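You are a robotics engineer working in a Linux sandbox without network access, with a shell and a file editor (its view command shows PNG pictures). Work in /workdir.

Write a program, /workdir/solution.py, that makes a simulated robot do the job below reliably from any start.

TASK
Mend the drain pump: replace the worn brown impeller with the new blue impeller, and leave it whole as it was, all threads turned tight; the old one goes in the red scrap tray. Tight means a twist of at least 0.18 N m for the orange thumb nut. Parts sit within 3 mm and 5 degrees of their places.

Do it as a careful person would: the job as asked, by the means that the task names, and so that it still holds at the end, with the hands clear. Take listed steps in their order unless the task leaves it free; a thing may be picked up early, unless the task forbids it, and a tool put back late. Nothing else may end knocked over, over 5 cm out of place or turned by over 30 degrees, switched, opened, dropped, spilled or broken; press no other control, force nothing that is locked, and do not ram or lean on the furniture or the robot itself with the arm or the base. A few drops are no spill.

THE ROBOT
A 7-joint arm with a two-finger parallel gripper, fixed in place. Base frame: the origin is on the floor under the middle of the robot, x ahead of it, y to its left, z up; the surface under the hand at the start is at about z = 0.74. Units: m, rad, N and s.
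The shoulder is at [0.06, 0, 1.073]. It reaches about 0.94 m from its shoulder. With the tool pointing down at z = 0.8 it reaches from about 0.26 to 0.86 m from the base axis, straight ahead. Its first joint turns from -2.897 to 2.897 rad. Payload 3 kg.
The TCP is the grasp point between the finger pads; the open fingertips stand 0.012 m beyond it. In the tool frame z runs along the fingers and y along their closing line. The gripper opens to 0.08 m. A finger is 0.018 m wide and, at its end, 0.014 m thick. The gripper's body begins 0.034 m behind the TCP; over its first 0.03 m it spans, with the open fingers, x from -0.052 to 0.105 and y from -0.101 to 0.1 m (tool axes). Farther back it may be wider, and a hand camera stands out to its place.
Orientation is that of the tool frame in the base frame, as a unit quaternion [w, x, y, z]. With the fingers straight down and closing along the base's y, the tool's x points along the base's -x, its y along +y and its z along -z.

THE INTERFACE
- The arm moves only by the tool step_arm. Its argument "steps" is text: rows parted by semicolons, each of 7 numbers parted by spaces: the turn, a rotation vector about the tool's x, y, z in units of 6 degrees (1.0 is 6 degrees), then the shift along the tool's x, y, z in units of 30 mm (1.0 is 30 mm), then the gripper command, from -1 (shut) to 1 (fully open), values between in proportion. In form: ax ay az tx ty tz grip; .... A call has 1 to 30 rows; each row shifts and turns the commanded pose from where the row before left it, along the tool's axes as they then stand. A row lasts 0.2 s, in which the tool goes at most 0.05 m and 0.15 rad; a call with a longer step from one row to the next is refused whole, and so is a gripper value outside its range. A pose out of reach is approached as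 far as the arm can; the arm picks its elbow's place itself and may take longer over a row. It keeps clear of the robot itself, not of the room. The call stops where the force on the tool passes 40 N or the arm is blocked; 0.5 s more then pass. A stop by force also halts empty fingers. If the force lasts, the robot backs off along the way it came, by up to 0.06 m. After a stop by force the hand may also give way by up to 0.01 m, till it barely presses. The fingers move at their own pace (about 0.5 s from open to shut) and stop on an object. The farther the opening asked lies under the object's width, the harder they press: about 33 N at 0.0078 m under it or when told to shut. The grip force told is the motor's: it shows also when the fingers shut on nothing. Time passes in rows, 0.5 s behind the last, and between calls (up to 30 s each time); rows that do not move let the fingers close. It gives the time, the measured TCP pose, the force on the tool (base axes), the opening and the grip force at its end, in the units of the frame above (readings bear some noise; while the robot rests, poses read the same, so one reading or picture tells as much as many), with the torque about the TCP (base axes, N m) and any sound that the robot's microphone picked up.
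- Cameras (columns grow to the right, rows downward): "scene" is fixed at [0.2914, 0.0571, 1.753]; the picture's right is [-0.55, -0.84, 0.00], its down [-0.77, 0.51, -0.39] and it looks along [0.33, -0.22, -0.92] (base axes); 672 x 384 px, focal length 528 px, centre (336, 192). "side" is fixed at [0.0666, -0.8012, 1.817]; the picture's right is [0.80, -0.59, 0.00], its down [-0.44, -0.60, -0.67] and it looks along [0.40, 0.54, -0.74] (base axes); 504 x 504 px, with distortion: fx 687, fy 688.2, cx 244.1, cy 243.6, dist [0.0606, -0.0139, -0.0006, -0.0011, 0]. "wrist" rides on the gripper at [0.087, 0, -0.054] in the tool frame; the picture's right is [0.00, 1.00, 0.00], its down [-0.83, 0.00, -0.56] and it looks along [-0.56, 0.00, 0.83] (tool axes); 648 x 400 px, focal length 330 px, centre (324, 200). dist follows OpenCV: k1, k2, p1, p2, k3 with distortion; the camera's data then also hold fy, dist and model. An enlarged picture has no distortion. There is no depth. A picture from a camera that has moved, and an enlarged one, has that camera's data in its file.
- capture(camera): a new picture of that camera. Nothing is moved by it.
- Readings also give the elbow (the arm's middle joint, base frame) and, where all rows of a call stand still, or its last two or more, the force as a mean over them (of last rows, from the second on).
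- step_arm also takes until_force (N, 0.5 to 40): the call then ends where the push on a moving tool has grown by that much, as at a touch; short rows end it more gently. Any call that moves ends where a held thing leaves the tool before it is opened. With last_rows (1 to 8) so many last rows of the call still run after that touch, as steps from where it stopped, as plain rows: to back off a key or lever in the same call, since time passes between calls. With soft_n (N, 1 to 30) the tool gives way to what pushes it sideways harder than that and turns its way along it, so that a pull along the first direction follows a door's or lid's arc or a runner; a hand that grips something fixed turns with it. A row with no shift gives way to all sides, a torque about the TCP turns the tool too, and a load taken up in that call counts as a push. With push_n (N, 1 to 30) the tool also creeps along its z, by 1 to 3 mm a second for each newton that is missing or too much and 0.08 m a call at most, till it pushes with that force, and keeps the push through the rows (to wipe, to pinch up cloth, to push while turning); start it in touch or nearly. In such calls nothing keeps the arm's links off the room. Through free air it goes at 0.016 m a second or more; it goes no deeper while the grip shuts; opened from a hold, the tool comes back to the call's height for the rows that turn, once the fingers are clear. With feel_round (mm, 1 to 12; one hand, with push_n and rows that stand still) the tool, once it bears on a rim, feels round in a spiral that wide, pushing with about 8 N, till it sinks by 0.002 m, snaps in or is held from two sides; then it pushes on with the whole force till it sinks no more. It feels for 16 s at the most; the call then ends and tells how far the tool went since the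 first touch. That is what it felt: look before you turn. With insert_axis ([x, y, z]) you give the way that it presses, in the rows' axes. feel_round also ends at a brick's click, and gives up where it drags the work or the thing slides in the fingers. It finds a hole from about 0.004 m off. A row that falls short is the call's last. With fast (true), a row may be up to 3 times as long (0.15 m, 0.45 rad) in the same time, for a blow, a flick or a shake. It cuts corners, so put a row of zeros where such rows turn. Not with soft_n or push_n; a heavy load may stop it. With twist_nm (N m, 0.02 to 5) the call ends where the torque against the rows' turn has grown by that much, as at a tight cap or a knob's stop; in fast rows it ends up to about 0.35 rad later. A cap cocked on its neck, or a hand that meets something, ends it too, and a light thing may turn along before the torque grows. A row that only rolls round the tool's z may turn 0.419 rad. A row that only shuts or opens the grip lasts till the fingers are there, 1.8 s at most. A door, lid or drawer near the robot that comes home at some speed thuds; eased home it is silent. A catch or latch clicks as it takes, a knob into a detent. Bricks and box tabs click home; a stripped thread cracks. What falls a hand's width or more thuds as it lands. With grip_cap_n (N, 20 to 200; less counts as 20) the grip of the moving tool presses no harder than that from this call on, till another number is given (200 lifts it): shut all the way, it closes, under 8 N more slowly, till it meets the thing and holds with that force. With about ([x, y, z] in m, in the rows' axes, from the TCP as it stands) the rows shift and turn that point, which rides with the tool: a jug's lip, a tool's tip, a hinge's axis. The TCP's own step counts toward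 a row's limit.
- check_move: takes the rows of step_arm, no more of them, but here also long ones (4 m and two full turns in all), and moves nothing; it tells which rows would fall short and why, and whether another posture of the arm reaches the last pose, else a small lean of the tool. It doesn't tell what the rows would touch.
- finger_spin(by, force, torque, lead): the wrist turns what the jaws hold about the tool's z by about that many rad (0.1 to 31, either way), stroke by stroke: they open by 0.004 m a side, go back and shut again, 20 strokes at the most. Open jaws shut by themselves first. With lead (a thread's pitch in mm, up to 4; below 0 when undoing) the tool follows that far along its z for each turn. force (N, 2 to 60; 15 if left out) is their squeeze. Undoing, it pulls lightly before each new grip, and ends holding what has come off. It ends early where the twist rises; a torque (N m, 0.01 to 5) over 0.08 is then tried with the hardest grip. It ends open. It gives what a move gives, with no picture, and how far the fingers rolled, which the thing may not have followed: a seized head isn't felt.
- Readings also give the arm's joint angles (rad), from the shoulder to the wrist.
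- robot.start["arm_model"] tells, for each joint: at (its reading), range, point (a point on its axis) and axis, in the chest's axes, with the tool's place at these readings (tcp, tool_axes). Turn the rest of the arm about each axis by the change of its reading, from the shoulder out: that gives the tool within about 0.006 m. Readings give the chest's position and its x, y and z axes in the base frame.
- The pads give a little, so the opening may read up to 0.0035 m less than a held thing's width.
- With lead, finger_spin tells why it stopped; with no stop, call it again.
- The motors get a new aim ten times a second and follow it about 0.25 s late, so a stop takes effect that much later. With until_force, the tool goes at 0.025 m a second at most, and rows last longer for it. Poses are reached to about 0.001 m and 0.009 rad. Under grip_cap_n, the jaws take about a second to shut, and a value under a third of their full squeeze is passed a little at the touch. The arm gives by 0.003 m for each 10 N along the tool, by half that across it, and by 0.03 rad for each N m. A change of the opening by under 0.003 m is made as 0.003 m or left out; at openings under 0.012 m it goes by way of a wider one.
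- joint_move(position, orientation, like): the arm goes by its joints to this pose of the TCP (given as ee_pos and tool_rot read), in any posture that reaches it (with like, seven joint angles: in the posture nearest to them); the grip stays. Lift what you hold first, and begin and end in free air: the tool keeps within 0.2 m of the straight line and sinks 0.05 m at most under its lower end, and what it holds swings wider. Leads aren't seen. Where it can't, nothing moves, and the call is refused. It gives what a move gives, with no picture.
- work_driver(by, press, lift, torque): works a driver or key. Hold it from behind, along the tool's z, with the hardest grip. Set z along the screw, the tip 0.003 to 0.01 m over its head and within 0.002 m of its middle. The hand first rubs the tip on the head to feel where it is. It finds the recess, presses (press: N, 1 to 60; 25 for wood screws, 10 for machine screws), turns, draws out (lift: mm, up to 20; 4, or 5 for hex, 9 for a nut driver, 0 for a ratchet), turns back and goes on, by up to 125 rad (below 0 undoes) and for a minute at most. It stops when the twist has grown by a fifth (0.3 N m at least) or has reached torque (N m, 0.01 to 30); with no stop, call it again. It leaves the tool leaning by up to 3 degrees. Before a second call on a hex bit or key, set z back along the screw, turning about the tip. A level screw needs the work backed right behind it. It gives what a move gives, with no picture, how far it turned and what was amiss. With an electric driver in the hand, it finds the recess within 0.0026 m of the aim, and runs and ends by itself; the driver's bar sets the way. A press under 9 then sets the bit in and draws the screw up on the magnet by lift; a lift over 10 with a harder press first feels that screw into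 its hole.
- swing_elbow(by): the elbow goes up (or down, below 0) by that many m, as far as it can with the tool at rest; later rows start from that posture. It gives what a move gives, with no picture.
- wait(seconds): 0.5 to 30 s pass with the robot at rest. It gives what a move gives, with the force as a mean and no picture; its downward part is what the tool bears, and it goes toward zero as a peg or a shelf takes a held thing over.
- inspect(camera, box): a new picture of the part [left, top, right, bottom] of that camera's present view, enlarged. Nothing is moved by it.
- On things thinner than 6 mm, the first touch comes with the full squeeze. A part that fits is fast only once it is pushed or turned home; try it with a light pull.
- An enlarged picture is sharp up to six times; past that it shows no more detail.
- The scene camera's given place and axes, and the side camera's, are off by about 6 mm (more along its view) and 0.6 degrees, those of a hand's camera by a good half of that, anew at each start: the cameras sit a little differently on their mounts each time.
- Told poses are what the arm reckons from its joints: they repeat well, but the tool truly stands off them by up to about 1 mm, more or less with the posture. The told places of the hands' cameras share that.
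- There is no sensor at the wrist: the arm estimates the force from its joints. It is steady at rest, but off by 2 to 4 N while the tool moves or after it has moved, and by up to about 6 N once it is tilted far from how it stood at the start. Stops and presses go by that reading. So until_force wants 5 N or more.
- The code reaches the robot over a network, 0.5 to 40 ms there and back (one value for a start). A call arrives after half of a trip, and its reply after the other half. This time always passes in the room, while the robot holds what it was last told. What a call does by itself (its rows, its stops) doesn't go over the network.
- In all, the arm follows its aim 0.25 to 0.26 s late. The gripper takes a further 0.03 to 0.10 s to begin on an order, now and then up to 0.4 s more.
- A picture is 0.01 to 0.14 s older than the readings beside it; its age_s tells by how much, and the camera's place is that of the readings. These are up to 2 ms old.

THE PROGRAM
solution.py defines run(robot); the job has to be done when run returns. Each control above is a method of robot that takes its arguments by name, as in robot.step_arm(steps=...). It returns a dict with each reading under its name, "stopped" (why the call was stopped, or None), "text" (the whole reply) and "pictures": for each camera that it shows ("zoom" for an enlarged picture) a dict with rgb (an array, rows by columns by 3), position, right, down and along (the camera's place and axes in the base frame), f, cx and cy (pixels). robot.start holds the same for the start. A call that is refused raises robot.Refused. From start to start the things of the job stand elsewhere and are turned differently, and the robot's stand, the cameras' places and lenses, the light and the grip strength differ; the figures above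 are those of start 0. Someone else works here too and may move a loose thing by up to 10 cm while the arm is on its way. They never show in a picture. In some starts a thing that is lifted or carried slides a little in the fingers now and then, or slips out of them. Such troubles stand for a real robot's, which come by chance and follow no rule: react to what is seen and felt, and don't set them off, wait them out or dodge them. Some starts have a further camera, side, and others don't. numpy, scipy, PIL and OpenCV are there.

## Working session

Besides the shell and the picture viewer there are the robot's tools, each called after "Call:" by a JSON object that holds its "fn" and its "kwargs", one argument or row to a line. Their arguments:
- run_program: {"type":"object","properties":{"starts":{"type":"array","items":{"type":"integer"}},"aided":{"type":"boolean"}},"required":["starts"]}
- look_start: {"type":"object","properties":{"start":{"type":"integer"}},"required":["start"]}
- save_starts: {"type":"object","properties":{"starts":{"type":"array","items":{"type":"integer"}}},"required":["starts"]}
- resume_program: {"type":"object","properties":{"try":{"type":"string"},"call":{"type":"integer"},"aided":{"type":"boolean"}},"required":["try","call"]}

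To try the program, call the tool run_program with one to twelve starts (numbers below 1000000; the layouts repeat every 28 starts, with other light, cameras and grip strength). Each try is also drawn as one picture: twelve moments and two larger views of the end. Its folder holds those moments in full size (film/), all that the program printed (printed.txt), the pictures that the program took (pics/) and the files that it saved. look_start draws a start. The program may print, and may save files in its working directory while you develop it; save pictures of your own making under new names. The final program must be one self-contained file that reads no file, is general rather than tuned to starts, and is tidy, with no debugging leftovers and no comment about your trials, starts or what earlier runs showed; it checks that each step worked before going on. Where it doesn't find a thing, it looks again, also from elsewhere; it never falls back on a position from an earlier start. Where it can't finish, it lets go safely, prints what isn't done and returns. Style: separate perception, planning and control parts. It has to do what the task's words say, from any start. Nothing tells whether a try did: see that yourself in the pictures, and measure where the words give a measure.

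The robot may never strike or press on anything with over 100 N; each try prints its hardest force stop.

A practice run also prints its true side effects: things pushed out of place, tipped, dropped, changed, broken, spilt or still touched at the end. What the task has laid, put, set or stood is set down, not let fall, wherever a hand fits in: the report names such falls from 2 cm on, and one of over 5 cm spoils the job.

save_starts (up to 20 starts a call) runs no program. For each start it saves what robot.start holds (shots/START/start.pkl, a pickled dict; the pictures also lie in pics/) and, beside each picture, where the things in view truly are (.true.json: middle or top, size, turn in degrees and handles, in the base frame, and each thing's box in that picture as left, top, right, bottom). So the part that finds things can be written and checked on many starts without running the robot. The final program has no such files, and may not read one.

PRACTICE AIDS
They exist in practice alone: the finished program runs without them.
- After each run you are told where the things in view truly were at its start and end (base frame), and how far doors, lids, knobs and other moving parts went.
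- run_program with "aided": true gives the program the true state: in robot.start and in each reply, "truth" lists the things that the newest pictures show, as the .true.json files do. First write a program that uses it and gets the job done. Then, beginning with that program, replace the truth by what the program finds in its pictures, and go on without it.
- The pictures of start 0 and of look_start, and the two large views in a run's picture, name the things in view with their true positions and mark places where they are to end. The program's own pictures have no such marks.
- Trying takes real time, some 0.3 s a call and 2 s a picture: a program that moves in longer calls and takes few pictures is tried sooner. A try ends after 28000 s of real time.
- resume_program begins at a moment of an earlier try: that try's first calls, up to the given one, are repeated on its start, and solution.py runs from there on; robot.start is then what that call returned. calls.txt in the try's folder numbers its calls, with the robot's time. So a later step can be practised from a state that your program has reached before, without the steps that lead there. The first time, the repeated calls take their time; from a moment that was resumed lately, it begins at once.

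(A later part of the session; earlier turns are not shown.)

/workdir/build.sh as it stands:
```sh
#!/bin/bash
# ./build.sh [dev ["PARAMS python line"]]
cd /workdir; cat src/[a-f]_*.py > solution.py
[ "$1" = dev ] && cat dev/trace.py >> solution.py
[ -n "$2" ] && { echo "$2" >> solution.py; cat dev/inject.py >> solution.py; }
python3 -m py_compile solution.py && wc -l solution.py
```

```bash
cd /workdir && cp -r src old/src_v6 && ./build.sh dev && cat dev/trace.py | head -150
```

```text
2127 solution.py


# ---- development tracing (not part of the final program) ----
import pickle as _pk, time as _tm, traceback as _tb
_log = open('log.txt', 'w'); _S = dict(n=0, t=0.0, truth=[], views=[], depth=0, call=0)
def _p(*a):
    _log.write('%6.1f c%d ' % (_S['t'], _S['call']) + ' '.join(str(x) for x in a) + '\n'); _log.flush()
def _f(F):
    return '[%.1f %.1f %.1f y%.1f t%.1f]' % (*(origin(F) * 1000), np.degrees(bearing(F[:3, 0])), np.degrees(tilt_of(F)))
class _Robot:
    def __init__(s, r): s.r = r; s.start = r.start; s.Refused = r.Refused
    def __getattr__(s, name):
        def call(**k):
            out = getattr(s.r, name)(**k); _S['call'] += 1; _S['t'] = out.get('t', _S['t'])
            if _S['call'] > _S.get('most', 1300) or _S.get('lost', 0) > 2: raise RuntimeError('practice budget used up')
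            if name in ('step_arm', 'swing_elbow', 'wait'):
                snd = [l for l in out['text'].split('\n') if 'heard' in l.lower() or 'short' in l]
                aside = np.cross(ray(heading(np.array(out['ee_pos']))), np.subtract(out['elbow'], SHOULDER))[2]
                _p('    arm', k['steps'].count(';') + 1 if 'steps' in k else name, {a: b for a, b in k.items() if a != 'steps'} or '', out['ee_pos'], 'F', out['ft_force'], 'Mz', out['moment'][2], 'gap', out['finger_gap'], out['grip_force'], 'q7', out['joint angles'][6], 'el %.2f' % aside, 'STOP ' + out['stopped'][:70] if out['stopped'] else '', *snd)
            if k.get('feel_round'): _p('FEEL', out['stopped'], '|', out['text'][:400].replace('\n', ' / '))
            if out.get('truth'): _S['truth'] = out['truth']
            return out
        return call
_look = Eyes.look
def _look2(self, *a):
    v = _look(self, *a); v.n = _S['call']; w = _S['job'].work
    _S['views'].append(dict(n=v.n, told=v.told, frame=v.frame, f=v.focal, centre=v.centre, wood=v.wood, hand=self.arm.pose, gap=self.arm.gap, truth=_S['truth'], fits=[], pump=w.pump, tray=w.tray, items=[(i.part.name, i.seat, i.fitted, i.frame, i.grip if i is w.held else None, i.height) for i in w.items]))
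    cv2.imwrite('v%d.jpg' % v.n, v.rgb[:, :, ::-1].astype(np.uint8), [cv2.IMWRITE_JPEG_QUALITY, 97, cv2.IMWRITE_JPEG_SAMPLING_FACTOR, cv2.IMWRITE_JPEG_SAMPLING_FACTOR_444])
    _p('   look', v.n, 'f%.0f' % v.focal); return v
Eyes.look = _look2
def _wrapfit(name):
    g = globals()[name]
    def h(view, model, *a, **k):
        t = _tm.process_time(); r = g(view, model, *a, **k)
        if isinstance(r, np.ndarray): _p('   ', name, _f(r), '%.1fs' % (_tm.process_time() - t)); return r
        what = model.name if isinstance(model, Part) else len(model)
        _p('   ', name, what, 'none' if r is None else '%s e%.2f c%.2f' % (_f(r.frame), r.edges, r.colour), '%.1fs' % (_tm.process_time() - t))
        if r is not None and _S['views']: _S['views'][-1]['fits'].append((name, what, r.frame))
        return r
    globals()[name] = h
for _n in ('spot_pump', 'track', 'on_support', 'on_seat', 'in_any_pose'):
    if _n in globals(): _wrapfit(_n)
def _truth(item):
    key = {'thumb nut': 'nut', 'cover': 'cover', 'seal ring': 'seal', 'worn impeller': 'brown', 'new impeller': 'blue imp', 'pump': 'pump body'}[item]
    return [(t['centre'], t['yaw'], t['tilt']) for t in _S['truth'] if key in t['name'] and 'centre' in t]
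def _wrapsee(name):
    g = globals()[name]
    def h(work, view, *a):
        before = a[0].frame if name == 'see_between_fingers' else None
        r = g(work, view, *a); item = a[0] if a else work.held
        if name == 'see_anywhere': pass
        if name == 'see_load':
            G = item.grip; _p('   LOAD', item.name, r, np.round(apply(G, item.part.grip * UP) * 1000, 2), 'tilt', np.round(np.degrees(G[:2, 2]), 1), _truth(item.name) if item.part is not NUT else '')
        if name == 'see_pump': _p('   PUMP', r, _f(work.pump), _truth('pump'))
        if name == 'see_seated': _p('   SEAT', item.name, r, round(item.height * 1000, 2), _truth(item.name))
        if name == 'see_between_fingers':
            f = judge([view], item.part.solids, item.frame, work.surroundings(item)); _p('   BETWEEN', item.name, r, np.round((origin(item.frame) - origin(before)) * 1000, 2), 'e%.2f c%.2f' % (f.edges, f.colour))
        return r
    globals()[name] = h
for _n in ('see_load', 'see_pump', 'see_seated', 'see_between_fingers'): _wrapsee(_n)
def _wrapjob(name):
    g = getattr(Repair, name)
    def h(self, *a, **k):
        _S['job'] = self; w = self.work; item = next((x for x in a if isinstance(x, Item)), w.held)
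        if name != 'locate' or not (item.fitted or item.frame is not None): _p('>', name, item.name if item else '')
        try: r = g(self, *a, **k)
        except Setback as e:
            if not hasattr(e, 'said'): e.said = 1; _S['lost'] = _S.get('lost', 0) + ('not found' in str(e)); _p('!! SETBACK in', name, e, _truth(item.name) if item else '')
            raise
        if name == 'lift' and not r: _p('!! HOLDS FAST', item.name)
        if name == 'holds_twist': _p('TWIST', r)
        if name == 'examine': _p('EXAMINE', item.name, r, _f(item.frame) if r else '', _truth(item.name))
        if name == 'survey':
            C = self.eyes.correction; _p('CAL', np.round(origin(C) * 1000, 2), np.round(np.degrees(rotvec_of(C[:3, :3])), 2), 'wood', np.round(self.eyes.wood, 2), 'pump', _f(w.pump), 'tray', None if w.tray is None else _f(w.tray), 'spare', None if w.spare.frame is None else _f(w.spare.frame))
            cv2.imwrite('bench.png', self.bench.bare.reshape(self.bench.shape)[::-1, ::-1].astype(np.uint8) * 255)
        return r
    setattr(Repair, name, h)
for _n in 'pick_up survey find_pump locate examine search_afield hold_straight find_tray reach_fitted reach_loose lift unscrew set_down park scrap insert fit screw_on nip_up tighten holds_twist check_scrap back_off withdraw'.split(): _wrapjob(_n)
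_run = run
def run(robot):
    try: _run(_Robot(robot))
    except Exception:
        _p('!! CRASH', _tb.format_exc()); raise
    finally:
        _pk.dump(_S['views'], open('views.pkl', 'wb')); _p('END cpu %.0f' % _tm.process_time())

_clearest = Bench.clearest
def _clearest2(self, ways, opening, *a):
    t = _tm.process_time(); h = _clearest(self, ways, opening, *a)
    _p('   PLAN', round(opening, 3), None if h is None else ('at', np.round(origin(h), 4), 'lean %.0f wrist %.1f cost %.0f' % (np.degrees(lean_angle(h)), wrist_turn(h), next(c for c, x in ways if x is h))), '%.1fs' % (_tm.process_time() - t)); return h
Bench.clearest = _clearest2
```

Call:
{"fn": "run_program", "kwargs": {
  "starts": [56,57,58,59,60,61,62,63,64,65,66,67],
  "aided": false
}}

```text
start 56: the program ran to its end; ended at 1322 s after 929 calls; force stops 0; side effects: none; picture: runs/032_start56/film.png
truly, at the start (base frame, m): pump body middle [0.57, -0.104, 0.79], turned -123.0 degrees; blue impeller middle [0.632, 0.212, 0.761], turned 21.0 degrees; seal ring middle [0.57, -0.104, 0.819], turned -123.0 degrees; pump cover middle [0.581, -0.112, 0.846], turned -123.0 degrees; orange thumb nut middle [0.613, -0.133, 0.84], turned -123.0 degrees; orange thumb nut middle [0.572, -0.052, 0.84], turned -123.0 degrees; orange thumb nut middle [0.523, -0.128, 0.84], turned -123.0 degrees; worn brown impeller middle [0.57, -0.104, 0.815], turned -123.0 degrees; scrap top [0.632, -0.363, 0.744], turned -113.0 degrees
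truly, at the end (base frame, m): pump body middle [0.568, -0.104, 0.79], turned -124.0 degrees; blue impeller middle [0.568, -0.104, 0.815], turned 176.0 degrees; seal ring middle [0.568, -0.104, 0.819], turned 152.0 degrees; pump cover middle [0.58, -0.111, 0.846], turned -124.0 degrees; orange thumb nut middle [0.611, -0.133, 0.84], turned 124.0 degrees; orange thumb nut middle [0.572, -0.052, 0.84], turned -155.0 degrees; orange thumb nut middle [0.522, -0.127, 0.84], turned 15.0 degrees; worn brown impeller middle [0.633, -0.364, 0.761], turned -130.0 degrees; scrap top [0.632, -0.363, 0.744], turned -113.0 degrees; red scrap tray middle [0.632, -0.363, 0.754], turned -113.0 degrees; yellow t-shirt middle [0.868, -0.471, 0.776], its own corners (two of the hem, then the upper outer ends) [[0.789, -0.475, 0.745], [0.861, -0.467, 0.745], [0.917, -0.569, 0.745], [0.813, -0.394, 0.745]], the middle of its top edge [0.952, -0.494, 0.749], 20% lying open; blue washing tub middle [0.865, -0.48, 0.782], turned -90.0 degrees; pump leaflet middle [0.884, -0.082, 0.873], turned -98.0 degrees
The impeller is replaced, the nuts are tight and the worn impeller is in the scrap tray.

start 57: the program ran to its end; ended at 1309 s after 889 calls; force stops 0; side effects: none; picture: runs/032_start57/film.png
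truly, at the start (base frame, m): pump body middle [0.35, 0.605, 0.79], turned -21.0 degrees; blue impeller middle [-0.022, 0.642, 0.761], turned 28.0 degrees; seal ring middle [0.35, 0.605, 0.819], turned -21.0 degrees; pump cover middle [0.355, 0.617, 0.846], turned -21.0 degrees; orange thumb nut middle [0.369, 0.653, 0.84], turned -21.0 degrees; orange thumb nut middle [0.299, 0.597, 0.84], turned -21.0 degrees; orange thumb nut middle [0.383, 0.564, 0.84], turned -21.0 degrees; scrap top [0.592, 0.667, 0.744], turned 10.0 degrees
truly, at the end (base frame, m): pump body middle [0.35, 0.604, 0.79], turned -22.0 degrees; blue impeller middle [0.35, 0.604, 0.815], turned -12.0 degrees; seal ring middle [0.35, 0.604, 0.819], turned -22.0 degrees; pump cover middle [0.355, 0.616, 0.846], turned -22.0 degrees; orange thumb nut middle [0.37, 0.652, 0.84], turned 62.0 degrees; orange thumb nut middle [0.299, 0.596, 0.84], turned -53.0 degrees; orange thumb nut middle [0.382, 0.563, 0.84], turned 159.0 degrees; worn brown impeller middle [0.568, 0.648, 0.761], turned -49.0 degrees; scrap top [0.592, 0.667, 0.744], turned 10.0 degrees; red scrap tray middle [0.592, 0.667, 0.754], turned 10.0 degrees; yellow t-shirt middle [0.671, 0.918, 0.776], its own corners (two of the hem, then the upper outer ends) [[0.676, 0.839, 0.745], [0.667, 0.911, 0.745], [0.769, 0.967, 0.745], [0.594, 0.863, 0.745]], the middle of its top edge [0.694, 1.002, 0.749], 20% lying open; blue washing tub middle [0.68, 0.915, 0.782], turned 0.0 degrees; pump leaflet middle [0.271, 0.93, 0.873], turned 0.0 degrees
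The impeller is replaced, the nuts are tight and the worn impeller is in the scrap tray.

start 58: the program ran to its end; ended at 1305 s after 899 calls; force stops 0; side effects: none; picture: runs/032_start58/film.png
truly, at the start (base frame, m): pump body middle [0.618, 0.017, 0.79], turned -109.0 degrees; blue impeller middle [0.633, 0.237, 0.761], turned 91.0 degrees; seal ring middle [0.618, 0.017, 0.819], turned -109.0 degrees; pump cover middle [0.63, 0.012, 0.846], turned -109.0 degrees; orange thumb nut middle [0.667, 0.0, 0.84], turned -109.0 degrees; orange thumb nut middle [0.607, 0.068, 0.84], turned -109.0 degrees; orange thumb nut middle [0.578, -0.018, 0.84], turned -109.0 degrees; worn brown impeller middle [0.618, 0.017, 0.815], turned -109.0 degrees; scrap top [0.639, -0.366, 0.744], turned -111.0 degrees; spares tray middle [0.605, 0.212, 0.748], turned -95.0 degrees
truly, at the end (base frame, m): pump body middle [0.617, 0.018, 0.79], turned -109.0 degrees; blue impeller middle [0.616, 0.018, 0.815], turned 60.0 degrees; seal ring middle [0.617, 0.018, 0.819], turned -79.0 degrees; pump cover middle [0.629, 0.014, 0.846], turned -109.0 degrees; orange thumb nut middle [0.666, 0.001, 0.84], turned -22.0 degrees; orange thumb nut middle [0.607, 0.069, 0.84], turned -140.0 degrees; orange thumb nut middle [0.577, -0.016, 0.84], turned 46.0 degrees; worn brown impeller middle [0.64, -0.365, 0.761], turned -169.0 degrees; scrap top [0.639, -0.366, 0.744], turned -111.0 degrees; red scrap tray middle [0.639, -0.366, 0.754], turned -111.0 degrees; yellow t-shirt middle [0.868, -0.47, 0.776], its own corners (two of the hem, then the upper outer ends) [[0.789, -0.475, 0.745], [0.861, -0.467, 0.745], [0.917, -0.569, 0.745], [0.813, -0.393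, 0.745]], the middle of its top edge [0.952, -0.493, 0.749], 20% lying open; blue washing tub middle [0.865, -0.48, 0.782], turned -90.0 degrees; pump leaflet middle [0.868, -0.038, 0.873], turned -88.0 degrees
The impeller is replaced, the nuts are tight and the worn impeller is in the scrap tray.

start 59: the program ran to its end; ended at 1295 s after 893 calls; force stops 0; side effects: none; picture: runs/032_start59/film.png
truly, at the start (base frame, m): pump body middle [0.179, 0.614, 0.79], turned 54.0 degrees; blue impeller middle [-0.173, 0.724, 0.761], turned -165.0 degrees; seal ring middle [0.179, 0.614, 0.819], turned 54.0 degrees; pump cover middle [0.168, 0.622, 0.846], turned 54.0 degrees; orange thumb nut middle [0.137, 0.645, 0.84], turned 54.0 degrees; orange thumb nut middle [0.173, 0.562, 0.84], turned 54.0 degrees; orange thumb nut middle [0.226, 0.635, 0.84], turned 54.0 degrees; scrap top [0.412, 0.723, 0.744], turned 6.0 degrees
truly, at the end (base frame, m): pump body middle [0.179, 0.614, 0.79], turned 54.0 degrees; blue impeller middle [0.179, 0.614, 0.815], turned -115.0 degrees; seal ring middle [0.179, 0.614, 0.819], turned 56.0 degrees; pump cover middle [0.168, 0.622, 0.846], turned 54.0 degrees; orange thumb nut middle [0.137, 0.644, 0.84], turned -3.0 degrees; orange thumb nut middle [0.174, 0.562, 0.84], turned 71.0 degrees; orange thumb nut middle [0.226, 0.635, 0.84], turned -175.0 degrees; worn brown impeller middle [0.388, 0.705, 0.761], turned -50.0 degrees; scrap top [0.412, 0.723, 0.744], turned 6.0 degrees; red scrap tray middle [0.412, 0.723, 0.754], turned 6.0 degrees; yellow t-shirt middle [0.521, 1.018, 0.776], its own corners (two of the hem, then the upper outer ends) [[0.526, 0.939, 0.745], [0.518, 1.011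, 0.745], [0.62, 1.067, 0.745], [0.444, 0.963, 0.745]], the middle of its top edge [0.544, 1.102, 0.749], 20% lying open; blue washing tub middle [0.53, 1.015, 0.782], turned 0.0 degrees; pump leaflet middle [0.133, 1.013, 0.873], turned 5.0 degrees
The impeller is replaced, the nuts are tight and the worn impeller is in the scrap tray.

start 60: the program ran to its end; ended at 1329 s after 906 calls; force stops 0; side effects: none; picture: runs/032_start60/film.png
truly, at the start (base frame, m): pump body middle [0.508, -0.175, 0.79], turned -42.0 degrees; blue impeller middle [0.6, 0.152, 0.761], turned 93.0 degrees; seal ring middle [0.508, -0.175, 0.819], turned -42.0 degrees; pump cover middle [0.517, -0.165, 0.846], turned -42.0 degrees; orange thumb nut middle [0.542, -0.136, 0.84], turned -42.0 degrees; orange thumb nut middle [0.457, -0.165, 0.84], turned -42.0 degrees; orange thumb nut middle [0.524, -0.225, 0.84], turned -42.0 degrees; worn brown impeller middle [0.508, -0.175, 0.815], turned -42.0 degrees; scrap top [0.601, -0.478, 0.744], turned -118.0 degrees; spares tray middle [0.612, 0.117, 0.748], turned -118.0 degrees; pump leaflet middle [0.859, -0.151, 0.873], turned -94.0 degrees
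truly, at the end (base frame, m): pump body middle [0.507, -0.175, 0.79], turned -41.0 degrees; blue impeller middle [0.507, -0.176, 0.815], turned 180.0 degrees; seal ring middle [0.507, -0.175, 0.819], turned -41.0 degrees; pump cover middle [0.516, -0.165, 0.846], turned -42.0 degrees; orange thumb nut middle [0.541, -0.136, 0.84], turned 90.0 degrees; orange thumb nut middle [0.456, -0.165, 0.84], turned 15.0 degrees; orange thumb nut middle [0.524, -0.225, 0.84], turned 107.0 degrees; worn brown impeller middle [0.602, -0.478, 0.761], turned -116.0 degrees; scrap top [0.601, -0.478, 0.744], turned -118.0 degrees; red scrap tray middle [0.601, -0.478, 0.754], turned -118.0 degrees; yellow t-shirt middle [0.868, -0.57, 0.776], its own corners (two of the hem, then the upper outer ends) [[0.789, -0.575, 0.745], [0.861, -0.567, 0.745], [0.918, -0.669, 0.745], [0.813, -0.493, 0.745]], the middle of its top edge [0.952, -0.593, 0.749], 20% lying open; blue washing tub middle [0.865, -0.58, 0.782], turned -90.0 degrees; pump leaflet middle [0.859, -0.151, 0.873], turned -94.0 degrees
The impeller is replaced, the nuts are tight and the worn impeller is in the scrap tray.

start 61: the program ran to its end; ended at 1357 s after 934 calls; force stops 0; side effects: none; picture: runs/032_start61/film.png
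truly, at the start (base frame, m): pump body middle [0.652, -0.342, 0.79], turned -59.0 degrees; blue impeller middle [0.665, -0.021, 0.761], turned -52.0 degrees; seal ring middle [0.652, -0.342, 0.819], turned -59.0 degrees; pump cover middle [0.663, -0.335, 0.846], turned -59.0 degrees; orange thumb nut middle [0.697, -0.315, 0.84], turned -59.0 degrees; orange thumb nut middle [0.607, -0.317, 0.84], turned -59.0 degrees; orange thumb nut middle [0.653, -0.394, 0.84], turned -59.0 degrees; worn brown impeller middle [0.652, -0.342, 0.815], turned -59.0 degrees; scrap top [0.605, -0.601, 0.744], turned -105.0 degrees
truly, at the end (base frame, m): pump body middle [0.654, -0.343, 0.79], turned -58.0 degrees; blue impeller middle [0.653, -0.343, 0.815], turned -124.0 degrees; seal ring middle [0.654, -0.343, 0.819], turned 49.0 degrees; pump cover middle [0.666, -0.336, 0.846], turned -59.0 degrees; orange thumb nut middle [0.698, -0.316, 0.84], turned -81.0 degrees; orange thumb nut middle [0.608, -0.319, 0.84], turned 2.0 degrees; orange thumb nut middle [0.655, -0.395, 0.84], turned -113.0 degrees; worn brown impeller middle [0.598, -0.572, 0.761], turned -171.0 degrees; scrap top [0.605, -0.601, 0.744], turned -105.0 degrees; red scrap tray middle [0.605, -0.601, 0.754], turned -105.0 degrees; yellow t-shirt middle [0.868, -0.67, 0.776], its own corners (two of the hem, then the upper outer ends) [[0.789, -0.675, 0.745], [0.861, -0.667, 0.745], [0.918, -0.769, 0.745], [0.813, -0.593, 0.745]], the middle of its top edge [0.952, -0.693, 0.749], 20% lying open; blue washing tub middle [0.865, -0.68, 0.782], turned -90.0 degrees
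The impeller is replaced, the nuts are tight and the worn impeller is in the scrap tray.

start 62: the program ran to its end; ended at 1341 s after 931 calls; force stops 0; side effects: none; picture: runs/032_start62/film.png
truly, at the start (base frame, m): pump body middle [0.509, -0.222, 0.79], turned -87.0 degrees; blue impeller middle [0.588, 0.021, 0.761], turned 156.0 degrees; pump cover middle [0.522, -0.222, 0.846], turned -87.0 degrees; orange thumb nut middle [0.561, -0.22, 0.84], turned -87.0 degrees; orange thumb nut middle [0.481, -0.179, 0.84], turned -87.0 degrees; orange thumb nut middle [0.485, -0.269, 0.84], turned -87.0 degrees; worn brown impeller middle [0.509, -0.222, 0.815], turned -87.0 degrees; scrap top [0.667, -0.463, 0.744], turned -92.0 degrees
truly, at the end (base frame, m): pump body middle [0.509, -0.222, 0.79], turned -88.0 degrees; blue impeller middle [0.509, -0.222, 0.815], turned 81.0 degrees; pump cover middle [0.522, -0.221, 0.846], turned -89.0 degrees; orange thumb nut middle [0.561, -0.22, 0.84], turned 157.0 degrees; orange thumb nut middle [0.482, -0.178, 0.84], turned 12.0 degrees; orange thumb nut middle [0.484, -0.268, 0.84], turned -153.0 degrees; worn brown impeller middle [0.665, -0.457, 0.761], turned -160.0 degrees; scrap top [0.667, -0.463, 0.744], turned -92.0 degrees; red scrap tray middle [0.667, -0.463, 0.754], turned -92.0 degrees; pump leaflet middle [0.88, -0.235, 0.873], turned -97.0 degrees; yellow t-shirt middle [0.868, -0.62, 0.776], its own corners (two of the hem, then the upper outer ends) [[0.789, -0.625, 0.745], [0.861, -0.617, 0.745], [0.918, -0.719, 0.745], [0.813, -0.543, 0.745]], the middle of its top edge [0.952, -0.643, 0.749], 20% lying open; blue washing tub middle [0.865, -0.63, 0.782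], turned -90.0 degrees
The impeller is replaced, the nuts are tight and the worn impeller is in the scrap tray.

start 63: the program ran to its end; ended at 1397 s after 958 calls; force stops 0; side effects: none; picture: runs/032_start63/film.png
truly, at the start (base frame, m): pump body middle [0.191, 0.599, 0.79], turned -17.0 degrees; blue impeller middle [-0.186, 0.616, 0.761], turned 148.0 degrees; seal ring middle [0.191, 0.599, 0.819], turned -17.0 degrees; pump cover middle [0.195, 0.612, 0.846], turned -17.0 degrees; orange thumb nut middle [0.207, 0.649, 0.84], turned -17.0 degrees; orange thumb nut middle [0.141, 0.588, 0.84], turned -17.0 degrees; orange thumb nut middle [0.227, 0.561, 0.84], turned -17.0 degrees; worn brown impeller middle [0.191, 0.599, 0.815], turned -17.0 degrees; scrap top [0.394, 0.607, 0.744], turned 25.0 degrees; spares tray middle [-0.164, 0.647, 0.748], turned 8.0 degrees
truly, at the end (base frame, m): pump body middle [0.192, 0.599, 0.79], turned -18.0 degrees; blue impeller middle [0.191, 0.599, 0.815], turned 152.0 degrees; seal ring middle [0.191, 0.6, 0.819], turned -156.0 degrees; pump cover middle [0.196, 0.613, 0.846], turned -18.0 degrees; orange thumb nut middle [0.207, 0.649, 0.84], turned 4.0 degrees; orange thumb nut middle [0.141, 0.588, 0.84], turned 79.0 degrees; orange thumb nut middle [0.227, 0.561, 0.84], turned -177.0 degrees; worn brown impeller middle [0.394, 0.603, 0.761], turned -52.0 degrees; scrap top [0.394, 0.607, 0.744], turned 25.0 degrees; red scrap tray middle [0.394, 0.607, 0.754], turned 25.0 degrees; yellow t-shirt middle [0.521, 0.918, 0.776], its own corners (two of the hem, then the upper outer ends) [[0.525, 0.839, 0.745], [0.517, 0.911, 0.745], [0.619, 0.967, 0.745], [0.444, 0.863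, 0.745]], the middle of its top edge [0.544, 1.002, 0.749], 20% lying open; blue washing tub middle [0.53, 0.915, 0.782], turned 0.0 degrees
The impeller is replaced, the nuts are tight and the worn impeller is in the scrap tray.

start 64: the program ran to its end; ended at 1568 s after 1042 calls; force stops 0; side effects: none; picture: runs/032_start64/film.png
truly, at the start (base frame, m): pump body middle [0.229, 0.704, 0.79], turned 40.0 degrees; blue impeller middle [-0.097, 0.763, 0.761], turned 116.0 degrees; pump cover middle [0.22, 0.714, 0.846], turned 40.0 degrees; orange thumb nut middle [0.195, 0.743, 0.84], turned 40.0 degrees; orange thumb nut middle [0.211, 0.655, 0.84], turned 40.0 degrees; orange thumb nut middle [0.28, 0.713, 0.84], turned 40.0 degrees; scrap top [0.473, 0.757, 0.744], turned -1.0 degrees
truly, at the end (base frame, m): pump body middle [0.229, 0.705, 0.79], turned 41.0 degrees; blue impeller middle [0.228, 0.705, 0.815], turned 52.0 degrees; seal ring middle [0.228, 0.705, 0.819], turned 143.0 degrees; pump cover middle [0.22, 0.715, 0.846], turned 40.0 degrees; orange thumb nut middle [0.195, 0.744, 0.84], turned 177.0 degrees; orange thumb nut middle [0.211, 0.656, 0.84], turned 76.0 degrees; orange thumb nut middle [0.28, 0.714, 0.84], turned -156.0 degrees; worn brown impeller middle [0.451, 0.749, 0.761], turned -19.0 degrees; scrap top [0.473, 0.757, 0.744], turned -1.0 degrees; red scrap tray middle [0.473, 0.757, 0.754], turned -1.0 degrees; yellow t-shirt middle [0.571, 1.018, 0.776], its own corners (two of the hem, then the upper outer ends) [[0.576, 0.939, 0.745], [0.568, 1.011, 0.745], [0.67, 1.067, 0.745], [0.494, 0.963, 0.745]], the middle of its top edge [0.594, 1.102, 0.749], 20% lying open; blue washing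 tub middle [0.58, 1.015, 0.782], turned 0.0 degrees; pump leaflet middle [0.171, 0.984, 0.873], turned 10.0 degrees
The impeller is replaced, the nuts are tight and the worn impeller is in the scrap tray.

start 65: the program ran to its end; ended at 1327 s after 937 calls; force stops 0; side effects: none; picture: runs/032_start65/film.png
truly, at the start (base frame, m): pump body middle [0.185, 0.601, 0.79], turned 26.0 degrees; blue impeller middle [-0.093, 0.688, 0.761], turned 77.0 degrees; seal ring middle [0.185, 0.601, 0.819], turned 26.0 degrees; pump cover middle [0.179, 0.613, 0.846], turned 26.0 degrees; orange thumb nut middle [0.162, 0.648, 0.84], turned 26.0 degrees; orange thumb nut middle [0.156, 0.558, 0.84], turned 26.0 degrees; orange thumb nut middle [0.237, 0.598, 0.84], turned 26.0 degrees; worn brown impeller middle [0.185, 0.601, 0.815], turned 26.0 degrees; scrap top [0.538, 0.733, 0.744], turned -36.0 degrees; spares tray middle [-0.062, 0.661, 0.748], turned -4.0 degrees
truly, at the end (base frame, m): pump body middle [0.184, 0.601, 0.79], turned 27.0 degrees; blue impeller middle [0.185, 0.601, 0.815], turned 177.0 degrees; seal ring middle [0.184, 0.6, 0.819], turned 26.0 degrees; pump cover middle [0.178, 0.612, 0.846], turned 27.0 degrees; orange thumb nut middle [0.161, 0.647, 0.84], turned 58.0 degrees; orange thumb nut middle [0.156, 0.557, 0.84], turned -64.0 degrees; orange thumb nut middle [0.236, 0.598, 0.84], turned 100.0 degrees; worn brown impeller middle [0.532, 0.716, 0.761], turned -30.0 degrees; scrap top [0.538, 0.733, 0.744], turned -36.0 degrees; red scrap tray middle [0.538, 0.733, 0.754], turned -36.0 degrees; yellow t-shirt middle [0.621, 0.968, 0.776], its own corners (two of the hem, then the upper outer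 ends) [[0.625, 0.889, 0.745], [0.617, 0.961, 0.745], [0.719, 1.017, 0.745], [0.544, 0.913, 0.745]], the middle of its top edge [0.644, 1.052, 0.749], 20% lying open; blue washing tub middle [0.63, 0.965, 0.782], turned 0.0 degrees
The impeller is replaced, the nuts are tight and the worn impeller is in the scrap tray.

start 66: the program ran to its end; ended at 1310 s after 780 calls; force stops 0; side effects: none; picture: runs/032_start66/film.png
truly, at the start (base frame, m): pump body middle [0.127, 0.568, 0.79], turned -55.0 degrees; blue impeller middle [-0.164, 0.653, 0.761], turned -6.0 degrees; seal ring middle [0.127, 0.568, 0.819], turned -55.0 degrees; pump cover middle [0.138, 0.576, 0.846], turned -55.0 degrees; orange thumb nut middle [0.17, 0.598, 0.84], turned -55.0 degrees; orange thumb nut middle [0.08, 0.59, 0.84], turned -55.0 degrees; orange thumb nut middle [0.132, 0.516, 0.84], turned -55.0 degrees; worn brown impeller middle [0.127, 0.568, 0.815], turned -55.0 degrees; scrap top [0.438, 0.685, 0.744], turned -21.0 degrees; spares tray middle [-0.164, 0.653, 0.748], turned -6.0 degrees
truly, at the end (base frame, m): pump body middle [0.128, 0.568, 0.79], turned -55.0 degrees; blue impeller middle [0.128, 0.569, 0.815], turned 16.0 degrees; seal ring middle [0.128, 0.569, 0.819], turned -56.0 degrees; pump cover middle [0.139, 0.576, 0.846], turned -55.0 degrees; orange thumb nut middle [0.17, 0.598, 0.84], turned 86.0 degrees; orange thumb nut middle [0.08, 0.59, 0.84], turned 161.0 degrees; orange thumb nut middle [0.108, 0.492, 0.757], turned -133.0 degrees; worn brown impeller middle [0.423, 0.673, 0.761], turned -150.0 degrees; scrap top [0.438, 0.685, 0.744], turned -21.0 degrees
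Stopped: there is no way to take the thumb nut. Not done: screw on nut 3; tighten the nuts; see that the worn impeller still lies in the scrap tray.

start 67: the program ran to its end; ended at 1373 s after 933 calls; force stops 0; side effects: none; picture: runs/032_start67/film.png
truly, at the start (base frame, m): pump body middle [0.516, -0.132, 0.79], turned -131.0 degrees; blue impeller middle [0.583, 0.074, 0.761], turned 92.0 degrees; seal ring middle [0.516, -0.132, 0.819], turned -131.0 degrees; pump cover middle [0.526, -0.14, 0.846], turned -131.0 degrees; orange thumb nut middle [0.555, -0.166, 0.84], turned -131.0 degrees; orange thumb nut middle [0.526, -0.081, 0.84], turned -131.0 degrees; orange thumb nut middle [0.467, -0.148, 0.84], turned -131.0 degrees; scrap top [0.572, -0.408, 0.744], turned -87.0 degrees; spares tray middle [0.59, 0.113, 0.748], turned -95.0 degrees
truly, at the end (base frame, m): pump body middle [0.516, -0.132, 0.79], turned -131.0 degrees; blue impeller middle [0.516, -0.132, 0.815], turned -22.0 degrees; pump cover middle [0.526, -0.14, 0.846], turned -132.0 degrees; orange thumb nut middle [0.555, -0.166, 0.84], turned 144.0 degrees; orange thumb nut middle [0.526, -0.081, 0.84], turned -46.0 degrees; orange thumb nut middle [0.466, -0.148, 0.84], turned 77.0 degrees; worn brown impeller middle [0.574, -0.406, 0.761], turned -160.0 degrees; scrap top [0.572, -0.408, 0.744], turned -87.0 degrees; red scrap tray middle [0.572, -0.408, 0.754], turned -87.0 degrees; pump leaflet middle [0.842, -0.174, 0.873], turned -95.0 degrees; yellow t-shirt middle [0.868, -0.571, 0.776], its own corners (two of the hem, then the upper outer ends) [[0.789, -0.575, 0.745], [0.861, -0.567, 0.745], [0.917, -0.669, 0.745], [0.813, -0.494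, 0.745]], the middle of its top edge [0.952, -0.594, 0.749], 20% lying open; blue washing tub middle [0.865, -0.58, 0.782], turned -90.0 degrees
The impeller is replaced, the nuts are tight and the worn impeller is in the scrap tray.
```

```bash
cd /workdir && for s in 56 57 58 59 60 61 62 63 64 65 66 67; do echo "== $s"; grep -E '!!|EXAMINE' runs/032_start$s/log.txt | cut -c1-170 | head -30; done
```

```text
== 56
 589.8 c378 !! SETBACK in reach_loose the seal ring is not between the fingers []
 608.7 c393 EXAMINE seal ring True [621.9 70.0 740.0 y0.3 t0.0] []
== 57
== 58
== 59
== 60
== 61
 522.0 c305 !! SETBACK in set_down the load slipped out of the fingers []
 540.1 c319 EXAMINE seal ring True [640.5 -214.2 740.0 y-0.1 t0.0] []
== 62
 683.6 c458 !! SETBACK in reach_loose the thumb nut is not between the fingers []
 702.8 c473 EXAMINE thumb nut True [450.3 -363.9 740.6 y0.1 t3.9] []
== 63
 624.6 c391 !! SETBACK in insert the load slipped out of the fingers []
 641.1 c405 EXAMINE seal ring True [105.8 612.3 747.8 y-2.0 t19.2] []
== 64
 616.7 c378 !! SETBACK in reach_loose the seal ring is not between the fingers []
 635.7 c393 EXAMINE seal ring True [49.4 748.6 740.0 y0.2 t0.0] []
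 669.1 c413 !! SETBACK in insert the load slipped out of the fingers []
 687.0 c427 EXAMINE seal ring True [148.3 724.3 748.6 y5.3 t21.3] []
 687.0 c427 !! SETBACK in reach_loose there is no way to take the seal ring []
 717.5 c441 EXAMINE seal ring True [148.4 724.5 748.3 y2.8 t20.7] []
 717.5 c441 !! SETBACK in reach_loose there is no way to take the seal ring []
 749.8 c455 EXAMINE seal ring True [148.4 724.3 748.3 y1.9 t20.6] []
 749.8 c455 !! SETBACK in reach_loose there is no way to take the seal ring []
 780.7 c469 EXAMINE seal ring True [148.3 724.3 748.2 y5.1 t20.3] []
 802.7 c475 !! SETBACK in reach_loose there is no way to take the seal ring []
 818.4 c489 EXAMINE seal ring True [148.2 724.6 748.0 y1.7 t19.8] []
== 65
== 66
 997.8 c619 !! SETBACK in insert the load slipped out of the fingers []
1015.0 c633 EXAMINE thumb nut True [108.1 491.8 748.0 y0.1 t0.0] []
1015.0 c633 !! SETBACK in reach_loose there is no way to take the thumb nut []
1043.4 c647 EXAMINE thumb nut True [107.9 491.7 748.0 y-0.1 t0.0] []
1043.4 c647 !! SETBACK in reach_loose there is no way to take the thumb nut []
1069.8 c661 EXAMINE thumb nut True [108.1 491.9 748.0 y0.1 t0.0] []
1069.8 c661 !! SETBACK in reach_loose there is no way to take the thumb nut []
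1098.0 c675 EXAMINE thumb nut True [108.4 491.7 748.0 y0.0 t0.0] []
1098.0 c675 !! SETBACK in reach_loose there is no way to take the thumb nut []
1126.9 c690 EXAMINE thumb nut True [108.1 491.9 748.0 y-0.2 t0.0] []
1126.9 c690 !! SETBACK in reach_loose there is no way to take the thumb nut []
1157.5 c705 EXAMINE thumb nut True [108.0 491.9 748.0 y-0.1 t0.0] []
1157.5 c705 !! SETBACK in reach_loose there is no way to take the thumb nut []
1187.7 c719 EXAMINE thumb nut True [108.2 491.7 748.0 y0.0 t0.0] []
1187.7 c719 !! SETBACK in reach_loose there is no way to take the thumb nut []
1215.6 c734 EXAMINE thumb nut True [108.3 491.9 748.0 y0.1 t0.0] []
1215.6 c734 !! SETBACK in reach_loose there is no way to take the thumb nut []
1244.8 c749 EXAMINE thumb nut True [108.2 491.9 748.0 y0.0 t0.0] []
1244.8 c749 !! SETBACK in reach_loose there is no way to take the thumb nut []
1272.4 c763 EXAMINE thumb nut True [108.1 491.7 748.0 y-0.1 t0.0] []
1272.4 c763 !! SETBACK in reach_loose there is no way to take the thumb nut []
1300.9 c778 EXAMINE thumb nut True [108.0 491.6 748.0 y-0.1 t0.0] []
1300.9 c778 !! SETBACK in reach_loose there is no way to take the thumb nut []
== 67
 510.6 c300 !! SETBACK in lift the load slipped out of the fingers []
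 527.3 c315 EXAMINE seal ring True [514.9 -132.0 812.4 y0.1 t0.8] []
```

View /workdir/runs/032_start66/film.png

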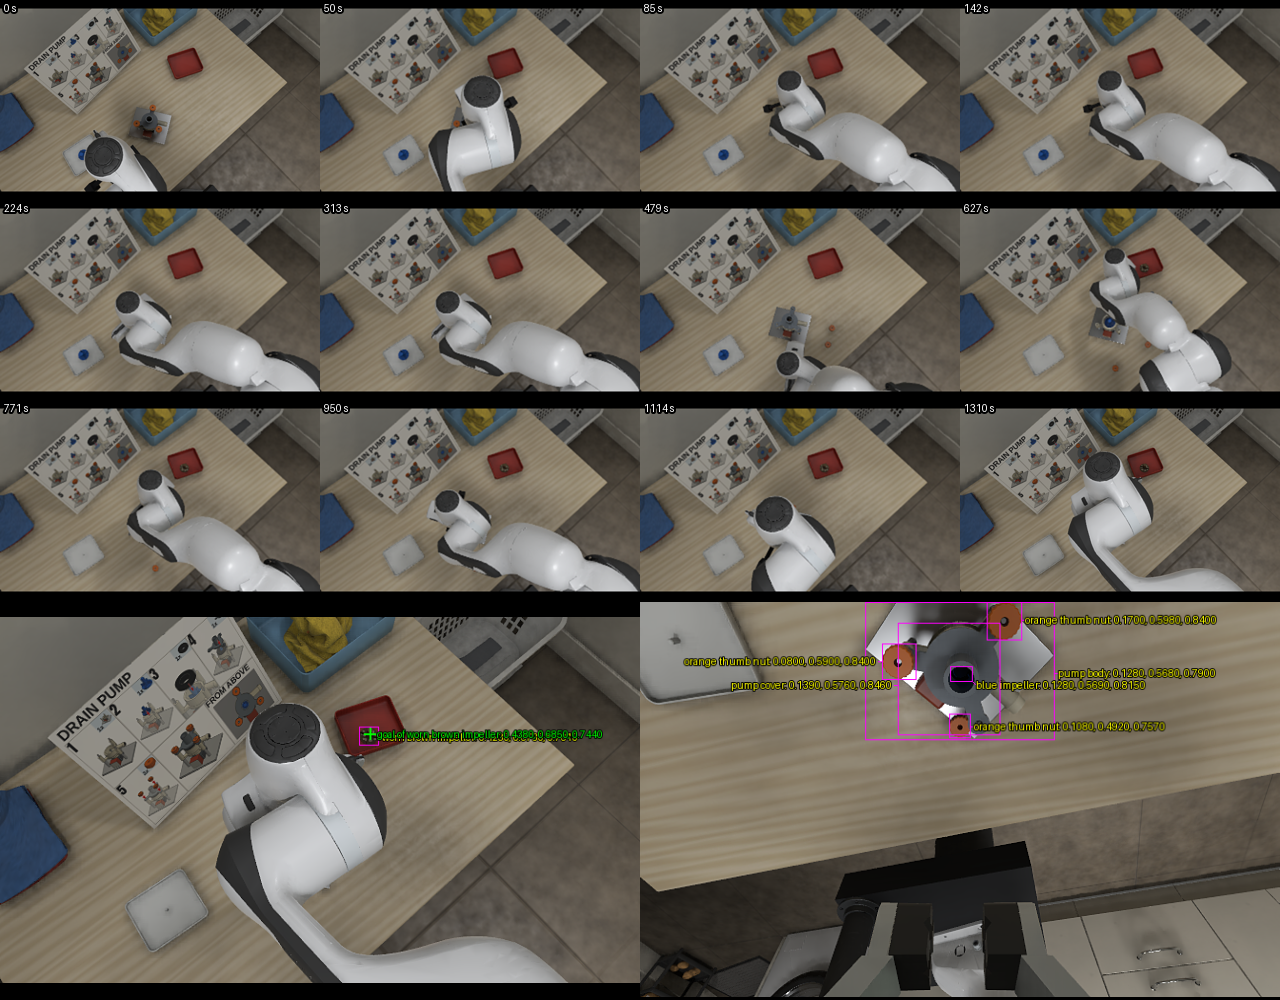

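```bash
cd /workdir && cat src/d_planning.py
```

```text
# =============================================================================
# Planning
# =============================================================================

SHOULDER = np.array([0.06, 0.0, 1.073])
UPPER_ARM, FOREARM = 0.327, 0.393
CRUISE = TABLE + PUMP_TOP + 0.05    # at this height of the TCP, the hand and its load pass over the pump
LOOKOUT = TABLE + 0.34              # and at this height over all else on the table
MAST = np.array([-0.172, 0.175])    # the upright pole on the robot's stand
MOST_HEADING = 2.0                  # the arm can turn this far without meeting it
MIDDLE_YAW = np.pi / 4              # hand's yaw against the arm's heading with the last joint at its middle
YAW_ROOM = 2.4
MOST_LEAN = 1.0                     # near the table the hand can lean this far back,
CAMERA_LEAN = 0.5                   # and this far towards its camera


def heading(point):
    return bearing(point - SHOULDER)


def wrist_turn(hand):
    """How far the last joint is from its middle at this pose."""
    return wrap(yaw_of(hand) - heading(origin(hand)) - MIDDLE_YAW)


def wrist_of(hand):
    along, out = hand[:3, 2], ray(heading(origin(hand)))
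    return origin(hand) - 0.207 * along - 0.088 * unit(out - (out @ along) * along)


def overreach(hand):
    """By how much the wrist would be too far from the shoulder, or too near if below 0."""
    distance = np.linalg.norm(wrist_of(hand) - SHOULDER)
    return distance - np.clip(distance, 0.235, 0.705)


def wrist_bend(hand):
    """By how much the fingers point lower than the forearm, with the elbow up."""
    out, arm = ray(heading(origin(hand))), wrist_of(hand) - SHOULDER
    length = np.linalg.norm(arm)
    at_wrist = np.arccos(np.clip((FOREARM ** 2 + length ** 2 - UPPER_ARM ** 2) / (2 * FOREARM * length), -1, 1))
    return np.arctan2(arm[2], arm @ out) - at_wrist - 0.21 - np.arctan2(hand[2, 2], hand[:3, 2] @ out)


def reachable(hand):
    return not overreach(hand) and abs(wrist_turn(hand)) < YAW_ROOM and wrist_bend(hand) > -0.3


def within_reach(hand):
    for _ in range(4):
        hand = shifted(hand, -overreach(hand) * ray(heading(origin(hand))))
    return hand


def in_front(point):
    """Whether the hand can go over a point and stay clear of the robot's own stand."""
    return 0.24 < flat_distance(point, SHOULDER) < 0.95 and abs(heading(point)) < MOST_HEADING


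def behind_mast(elbow, wrist):
    """Whether the forearm, which bulges to its left, passes on the far side of the mast."""
    forearm = at_height(wrist - elbow, 0)
    along, left, _ = apply(spin(-bearing(forearm)), at_height(MAST - elbow[:2], 0))
    return 0 < along < np.linalg.norm(forearm) and left < 0.08


def way_round_mast():
    """Poses that take the hand out round the mast, and back to the front over the shoulder."""
    for angle, radius, height in ((2.25, 0.53, 1.12), (2.55, 0.55, 1.15), (2.85, 0.52, 1.2), (3.15, 0.45, 1.25),
                                  (3.25, 0.14, 1.38), (2.5, 0.12, 1.38), (1.6, 0.14, 1.38), (1.3, 0.3, 1.3),
                                  (1.3, 0.42, 1.12)):
        yield hand_pose(at_height(SHOULDER + radius * ray(angle), height), angle)


def upright_posture(hand):
    """Rough joint angles for a pose, with the elbow up and over the arm's line, but for the last joint's."""
    return [heading(origin(hand)), -0.3, 0.0, 2.3, 0.0, 1.05]


def raised_to(hand, height):
    return pose(at_height(origin(hand), height), hand[:3, :3])


def facing(point, turn_by=0.0, height=LOOKOUT):
    """A pose from which the hand camera has the point in the clear upper part of its picture."""
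    yaw = heading(point) + turn_by
    back = 0.42 * (height + 0.054 - point[2]) - 0.087
    return within_reach(hand_pose(at_height(point - back * ray(yaw), height), yaw))


def views_round(point):
    """Poses from which the point is seen from four sides."""
    return [facing(point, turn_by) for turn_by in (-1.4, 0, 1.5, 3.0)]


def lookouts(point):
    """Poses from which to search round a point: from several sides, then farther afield."""
    radius = np.clip(flat_distance(point, SHOULDER), 0.42, 0.7)
    for aside, turns in ((0, (0, -1.4, 1.5, 3.0)), (0.45, (0, 1.5)), (-0.45, (0, -1.4)), (-0.9, (0,)), (0.9, (0,))):
        angle = np.clip(heading(point) + aside, 0.2 - MOST_HEADING, MOST_HEADING - 0.2)
        for turn_by in turns:
            yield facing(at_height(SHOULDER + radius * ray(angle), TABLE), turn_by)


def calibration_poses(pump):
    """Views of the pump from all sides, heights and both halves of the picture."""
    middle = origin(pump)
    for turn_by, aside, rise in ((-1.3, 0, 0), (0, 0.07, 0.01), (0, -0.07, 0.01), (1.1, 0, 0.07), (2.5, 0, 0)):
        yaw = heading(middle) + turn_by
        yield within_reach(hand_pose(at_height(middle + aside * ray(yaw + np.pi / 2), CRUISE + rise), yaw))


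def yaw_between_studs(pump):
    """The handiest yaw at which the camera looks, and the fingers go down, between two studs."""
    return min(bearing(pump[:3, 0]) + STUD_ANGLES, key=lambda yaw: abs(wrap(yaw - heading(origin(pump)) - 0.3)))


def yaw_facing_in(pump, stud):
    """The yaw at which the camera sees a stud with the pump behind it, or the nearest that the wrist allows."""
    natural = heading(stud) + MIDDLE_YAW
    return natural + np.clip(wrap(bearing(origin(pump) - stud) - natural), -YAW_ROOM + 0.2, YAW_ROOM - 0.2)


def yaw_for_turning(pump, stud):
    """The yaw at the middle of a stroke on a nut, at which both fingers are farthest from the cover's pipe."""
    natural = heading(stud) + MIDDLE_YAW
    return natural + wrap(bearing(origin(pump) - stud) - natural, np.pi)


def sits_well(item):
    """Whether a held item is straight and deep enough in the fingers to be fitted."""
    point, axis = apply(item.grip, item.part.grip * UP), item.grip[:3, 2]
    return np.hypot(*axis[:2]) < 0.05 and abs(point[0]) < 0.003 and -0.003 < point[2] < 0.005


def hand_over_seat(seat, item, yaw, height):
    """The pose at which a held item is over its seat, with its foot at a height above the table.

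    The cover is turned as it was, or by a third of a turn from that if the wrist does not allow it.
    """
    hand = hand_pose(origin(seat), yaw)
    if item.part is COVER:
        yaw += bearing(seat[:3, 0]) - bearing((hand @ item.grip)[:3, 0])
        hands = [hand_pose(origin(seat), yaw + third) for third in np.radians([0, 120, 240])]
        hand = next(hand for hand in hands if abs(wrist_turn(hand)) < YAW_ROOM)
    return shifted(hand, at_height(origin(seat), TABLE + height) - origin(hand @ item.grip))


def pitched(angle):
    """A turn about the closing line of a hand that has no yaw."""
    return pose(rotation=turn(angle * Y))


def holds_on(part):
    """Where the fingers can close on a part, the best first: (width, depth of the grip, frames closed on along y)."""
    yaws = [spin(yaw) for yaw in np.radians(np.arange(0, 360, 10))]
    yield part.width, part.grip - part.waist, [pose(part.waist * UP) @ yaw for yaw in yaws]
    if part is COVER:
        ears = [spin(angle) @ pose((STUD_CIRCLE, 0, 2.5 * MM)) for angle in STUD_ANGLES]
        yield EAR_WIDTH, 0.0, [ear @ spin(yaw) for ear in ears for yaw in (0, np.pi)]
    if part in (WORN, SPARE):
        yield 2 * part.radius, 0.0, [pose(3 * MM * UP) @ yaw for yaw in yaws]


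def grips_of(item, width, depth, holds):
    """Ways to take a loose part across its axis, as (cost, pose).

    Along the axis is best, and next best a grip from which the part can be set down upright.
    """
    ways = []
    for hold in holds:
        for pitch in np.radians(np.arange(-180, 180, 6)):
            frame = item.frame @ hold @ pitched(pitch)
            if tilt_of(frame) > MOST_LEAN:
                continue
            askew = max(pitch - MOST_LEAN, -pitch - CAMERA_LEAN, 0)
            cost = 100 * (pitch != 0) + 100 * abs(pitch) + 500 * askew + 40 * tilt_of(frame)
            if item.part is COVER and item.grip is not None:
                cost += 30 * abs(wrap(bearing(hold[:3, 0]) - yaw_of(inverse(item.grip))))
            ways += [(cost + 10 * shallow / MM, frame @ hand_pose((depth + shallow) * UP, 0))
                     for shallow in (0, 3.5 * MM, 7 * MM)
                     if depth + shallow < FINGERTIP + 4 * MM
                     and (depth + shallow - FINGERTIP) * abs(np.sin(pitch)) < 0.1 * width]
    return ways


def settings_of(item, place):
    """Ways to put a held part on a level place, as (cost, pose).

    Upright is best. A part that is being turned over may be let go just above the place.
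    """
    ways, shape = [], surface_of(item.part.solids, 3 * MM)
    for pitch in spread(-MOST_LEAN, MOST_LEAN, 0.05):
        hand = pitched(pitch) @ hand_pose((0, 0, 0), 0)
        frame = hand @ item.grip
        hand = shifted(hand, -at_height(apply(frame, item.part.middle), apply(frame, shape)[:, 2].min()))
        cost = 400 * max(tilt_of(frame) - 0.05, 0) + 20 * abs(pitch)
        ways += [(cost + 15 * gap / MM, pose(place + gap * UP) @ spin(yaw) @ hand)
                 for gap in (0, 4 * MM, 8 * MM) for yaw in np.radians(np.arange(0, 360, 10))]
    return ways


def places_in_tray(tray):
    """The tray's middle, and before it places nearer the robot if the tray is far off."""
    room = TRAY_INSIDE / 2 - 0.04
    places = apply(tray, lattice(spread(-room[0], room[0], 0.004), spread(-room[1], room[1], 0.004), [0.0]))
    beyond = np.maximum(np.linalg.norm((places - SHOULDER)[:, :2], axis=1) - 0.76, 0)
    nearest = places[np.argmin(3 * beyond + np.linalg.norm(places - origin(tray), axis=1))]
    return list(np.linspace(nearest, origin(tray), 3))


class Bench:
    """A map of the table round the pump, for choosing places and keeping the hand clear."""

    CELL, HALF = 2.5 * MM, 0.7

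    def __init__(self, middle):
        axis = np.arange(-self.HALF, self.HALF, self.CELL)
        self.shape = (len(axis), len(axis))
        self.points = lattice(middle[0] + axis, middle[1] + axis, [TABLE])
        self.bare = np.zeros(len(self.points), bool)
        self.chosen, self.shunned = [], []

    def add(self, view):
        pixels = view.project(self.points)
        self.bare |= view.inside(pixels) & view.sample(bare_table(view), pixels)

    def strike_out(self, place, radius):
        self.bare &= np.linalg.norm((self.points - place)[:, :2], axis=1) > radius

    def _cells(self, points):
        index = np.rint((points[:, :2] - self.points[0, :2]) / self.CELL).astype(int)
        return np.ravel_multi_index(index.T, self.shape, mode="clip")

    def _heights(self, solids, margin):
        heights = np.full(len(self.points), TABLE)
        if solids:
            points = surface_of(solids, 1.7 * MM)
            np.maximum.at(heights, self._cells(points), points[:, 2])
        return ndimage.maximum_filter(heights.reshape(self.shape), 2 * round(margin / self.CELL) + 1).ravel()

    def clearest(self, ways, opening, obstacles, between=()):
        """The cheapest way that keeps the hand clear of things known and unknown; None if all would hit.

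        The solids that go between the fingers need no margin, and are approached along the fingers.
        """
        close, wide = self._heights(obstacles, 2.5 * MM), self._heights(obstacles, 20 * MM)
        body = PALM + finger_solids(opening)
        shape = np.r_[surface_of(PALM, 6 * MM), surface_of(finger_solids(opening), 4 * MM), surface_of(NECK, 0.012)]
        wrist = 0.07 * np.array([rotation @ UP for rotation in attitudes(0.25)])
        taken = surface_of(between, 2 * MM) if between else np.zeros((0, 3))
        best, best_cost = None, np.inf
        for cost, hand in sorted(ways, key=lambda way: way[0]):
            if cost > best_cost:
                break
            if not reachable(hand):
                continue
            points = np.r_[apply(hand, shape), wrist_of(hand) + wrist]
            cells, height = self._cells(points), points[:, 2]
            if np.any(height < close[cells] + 2 * MM) or hidden_by(body, apply(inverse(hand), taken), 100 * UP).any():
                continue
            far = np.linalg.norm((points - origin(hand))[:, :2], axis=1) > 0.08
            cost += 0.15 * np.sum(far & ~self.bare[cells] & (close[cells] == TABLE))
            cost += min(0.5 * np.sum(height < wide[cells] + 2 * MM), 60) + 8 * abs(wrist_turn(hand) + 0.4)
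            cost += 150 * sum(gap_between(hand, bad) < 0.012 for bad in self.shunned)
            if cost < best_cost:
                best, best_cost = hand, cost
        self.chosen = [] if best is None else [best]
        return best

    def shun_last_choice(self):
        self.shunned, self.chosen = self.shunned + self.chosen, []

    def parking(self, part, pump, others):
        """A bare place near the pump with room for the hand, or None."""
        def distance(point):
            return np.linalg.norm((self.points - point)[:, :2], axis=1)

        room = ndimage.distance_transform_edt(self.bare.reshape(self.shape)).ravel() * self.CELL - part.radius
        from_pump, from_arm = distance(origin(pump)), distance(SHOULDER)
        usable = (room > 0.03) & (from_pump > 0.18) & (from_arm > 0.33) & (from_arm < 0.72)
        usable &= np.arctan2(*(self.points - SHOULDER).T[1::-1]) < MOST_HEADING - 0.35
        for other in others:
            usable &= distance(origin(other.frame)) > part.radius + other.part.radius + 0.045
        cost = from_pump + 2 * np.maximum(0.07 - room, 0) + 0.3 * np.abs(from_arm - 0.48)
        return self.points[usable][np.argmin(cost[usable])] if usable.any() else None
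```

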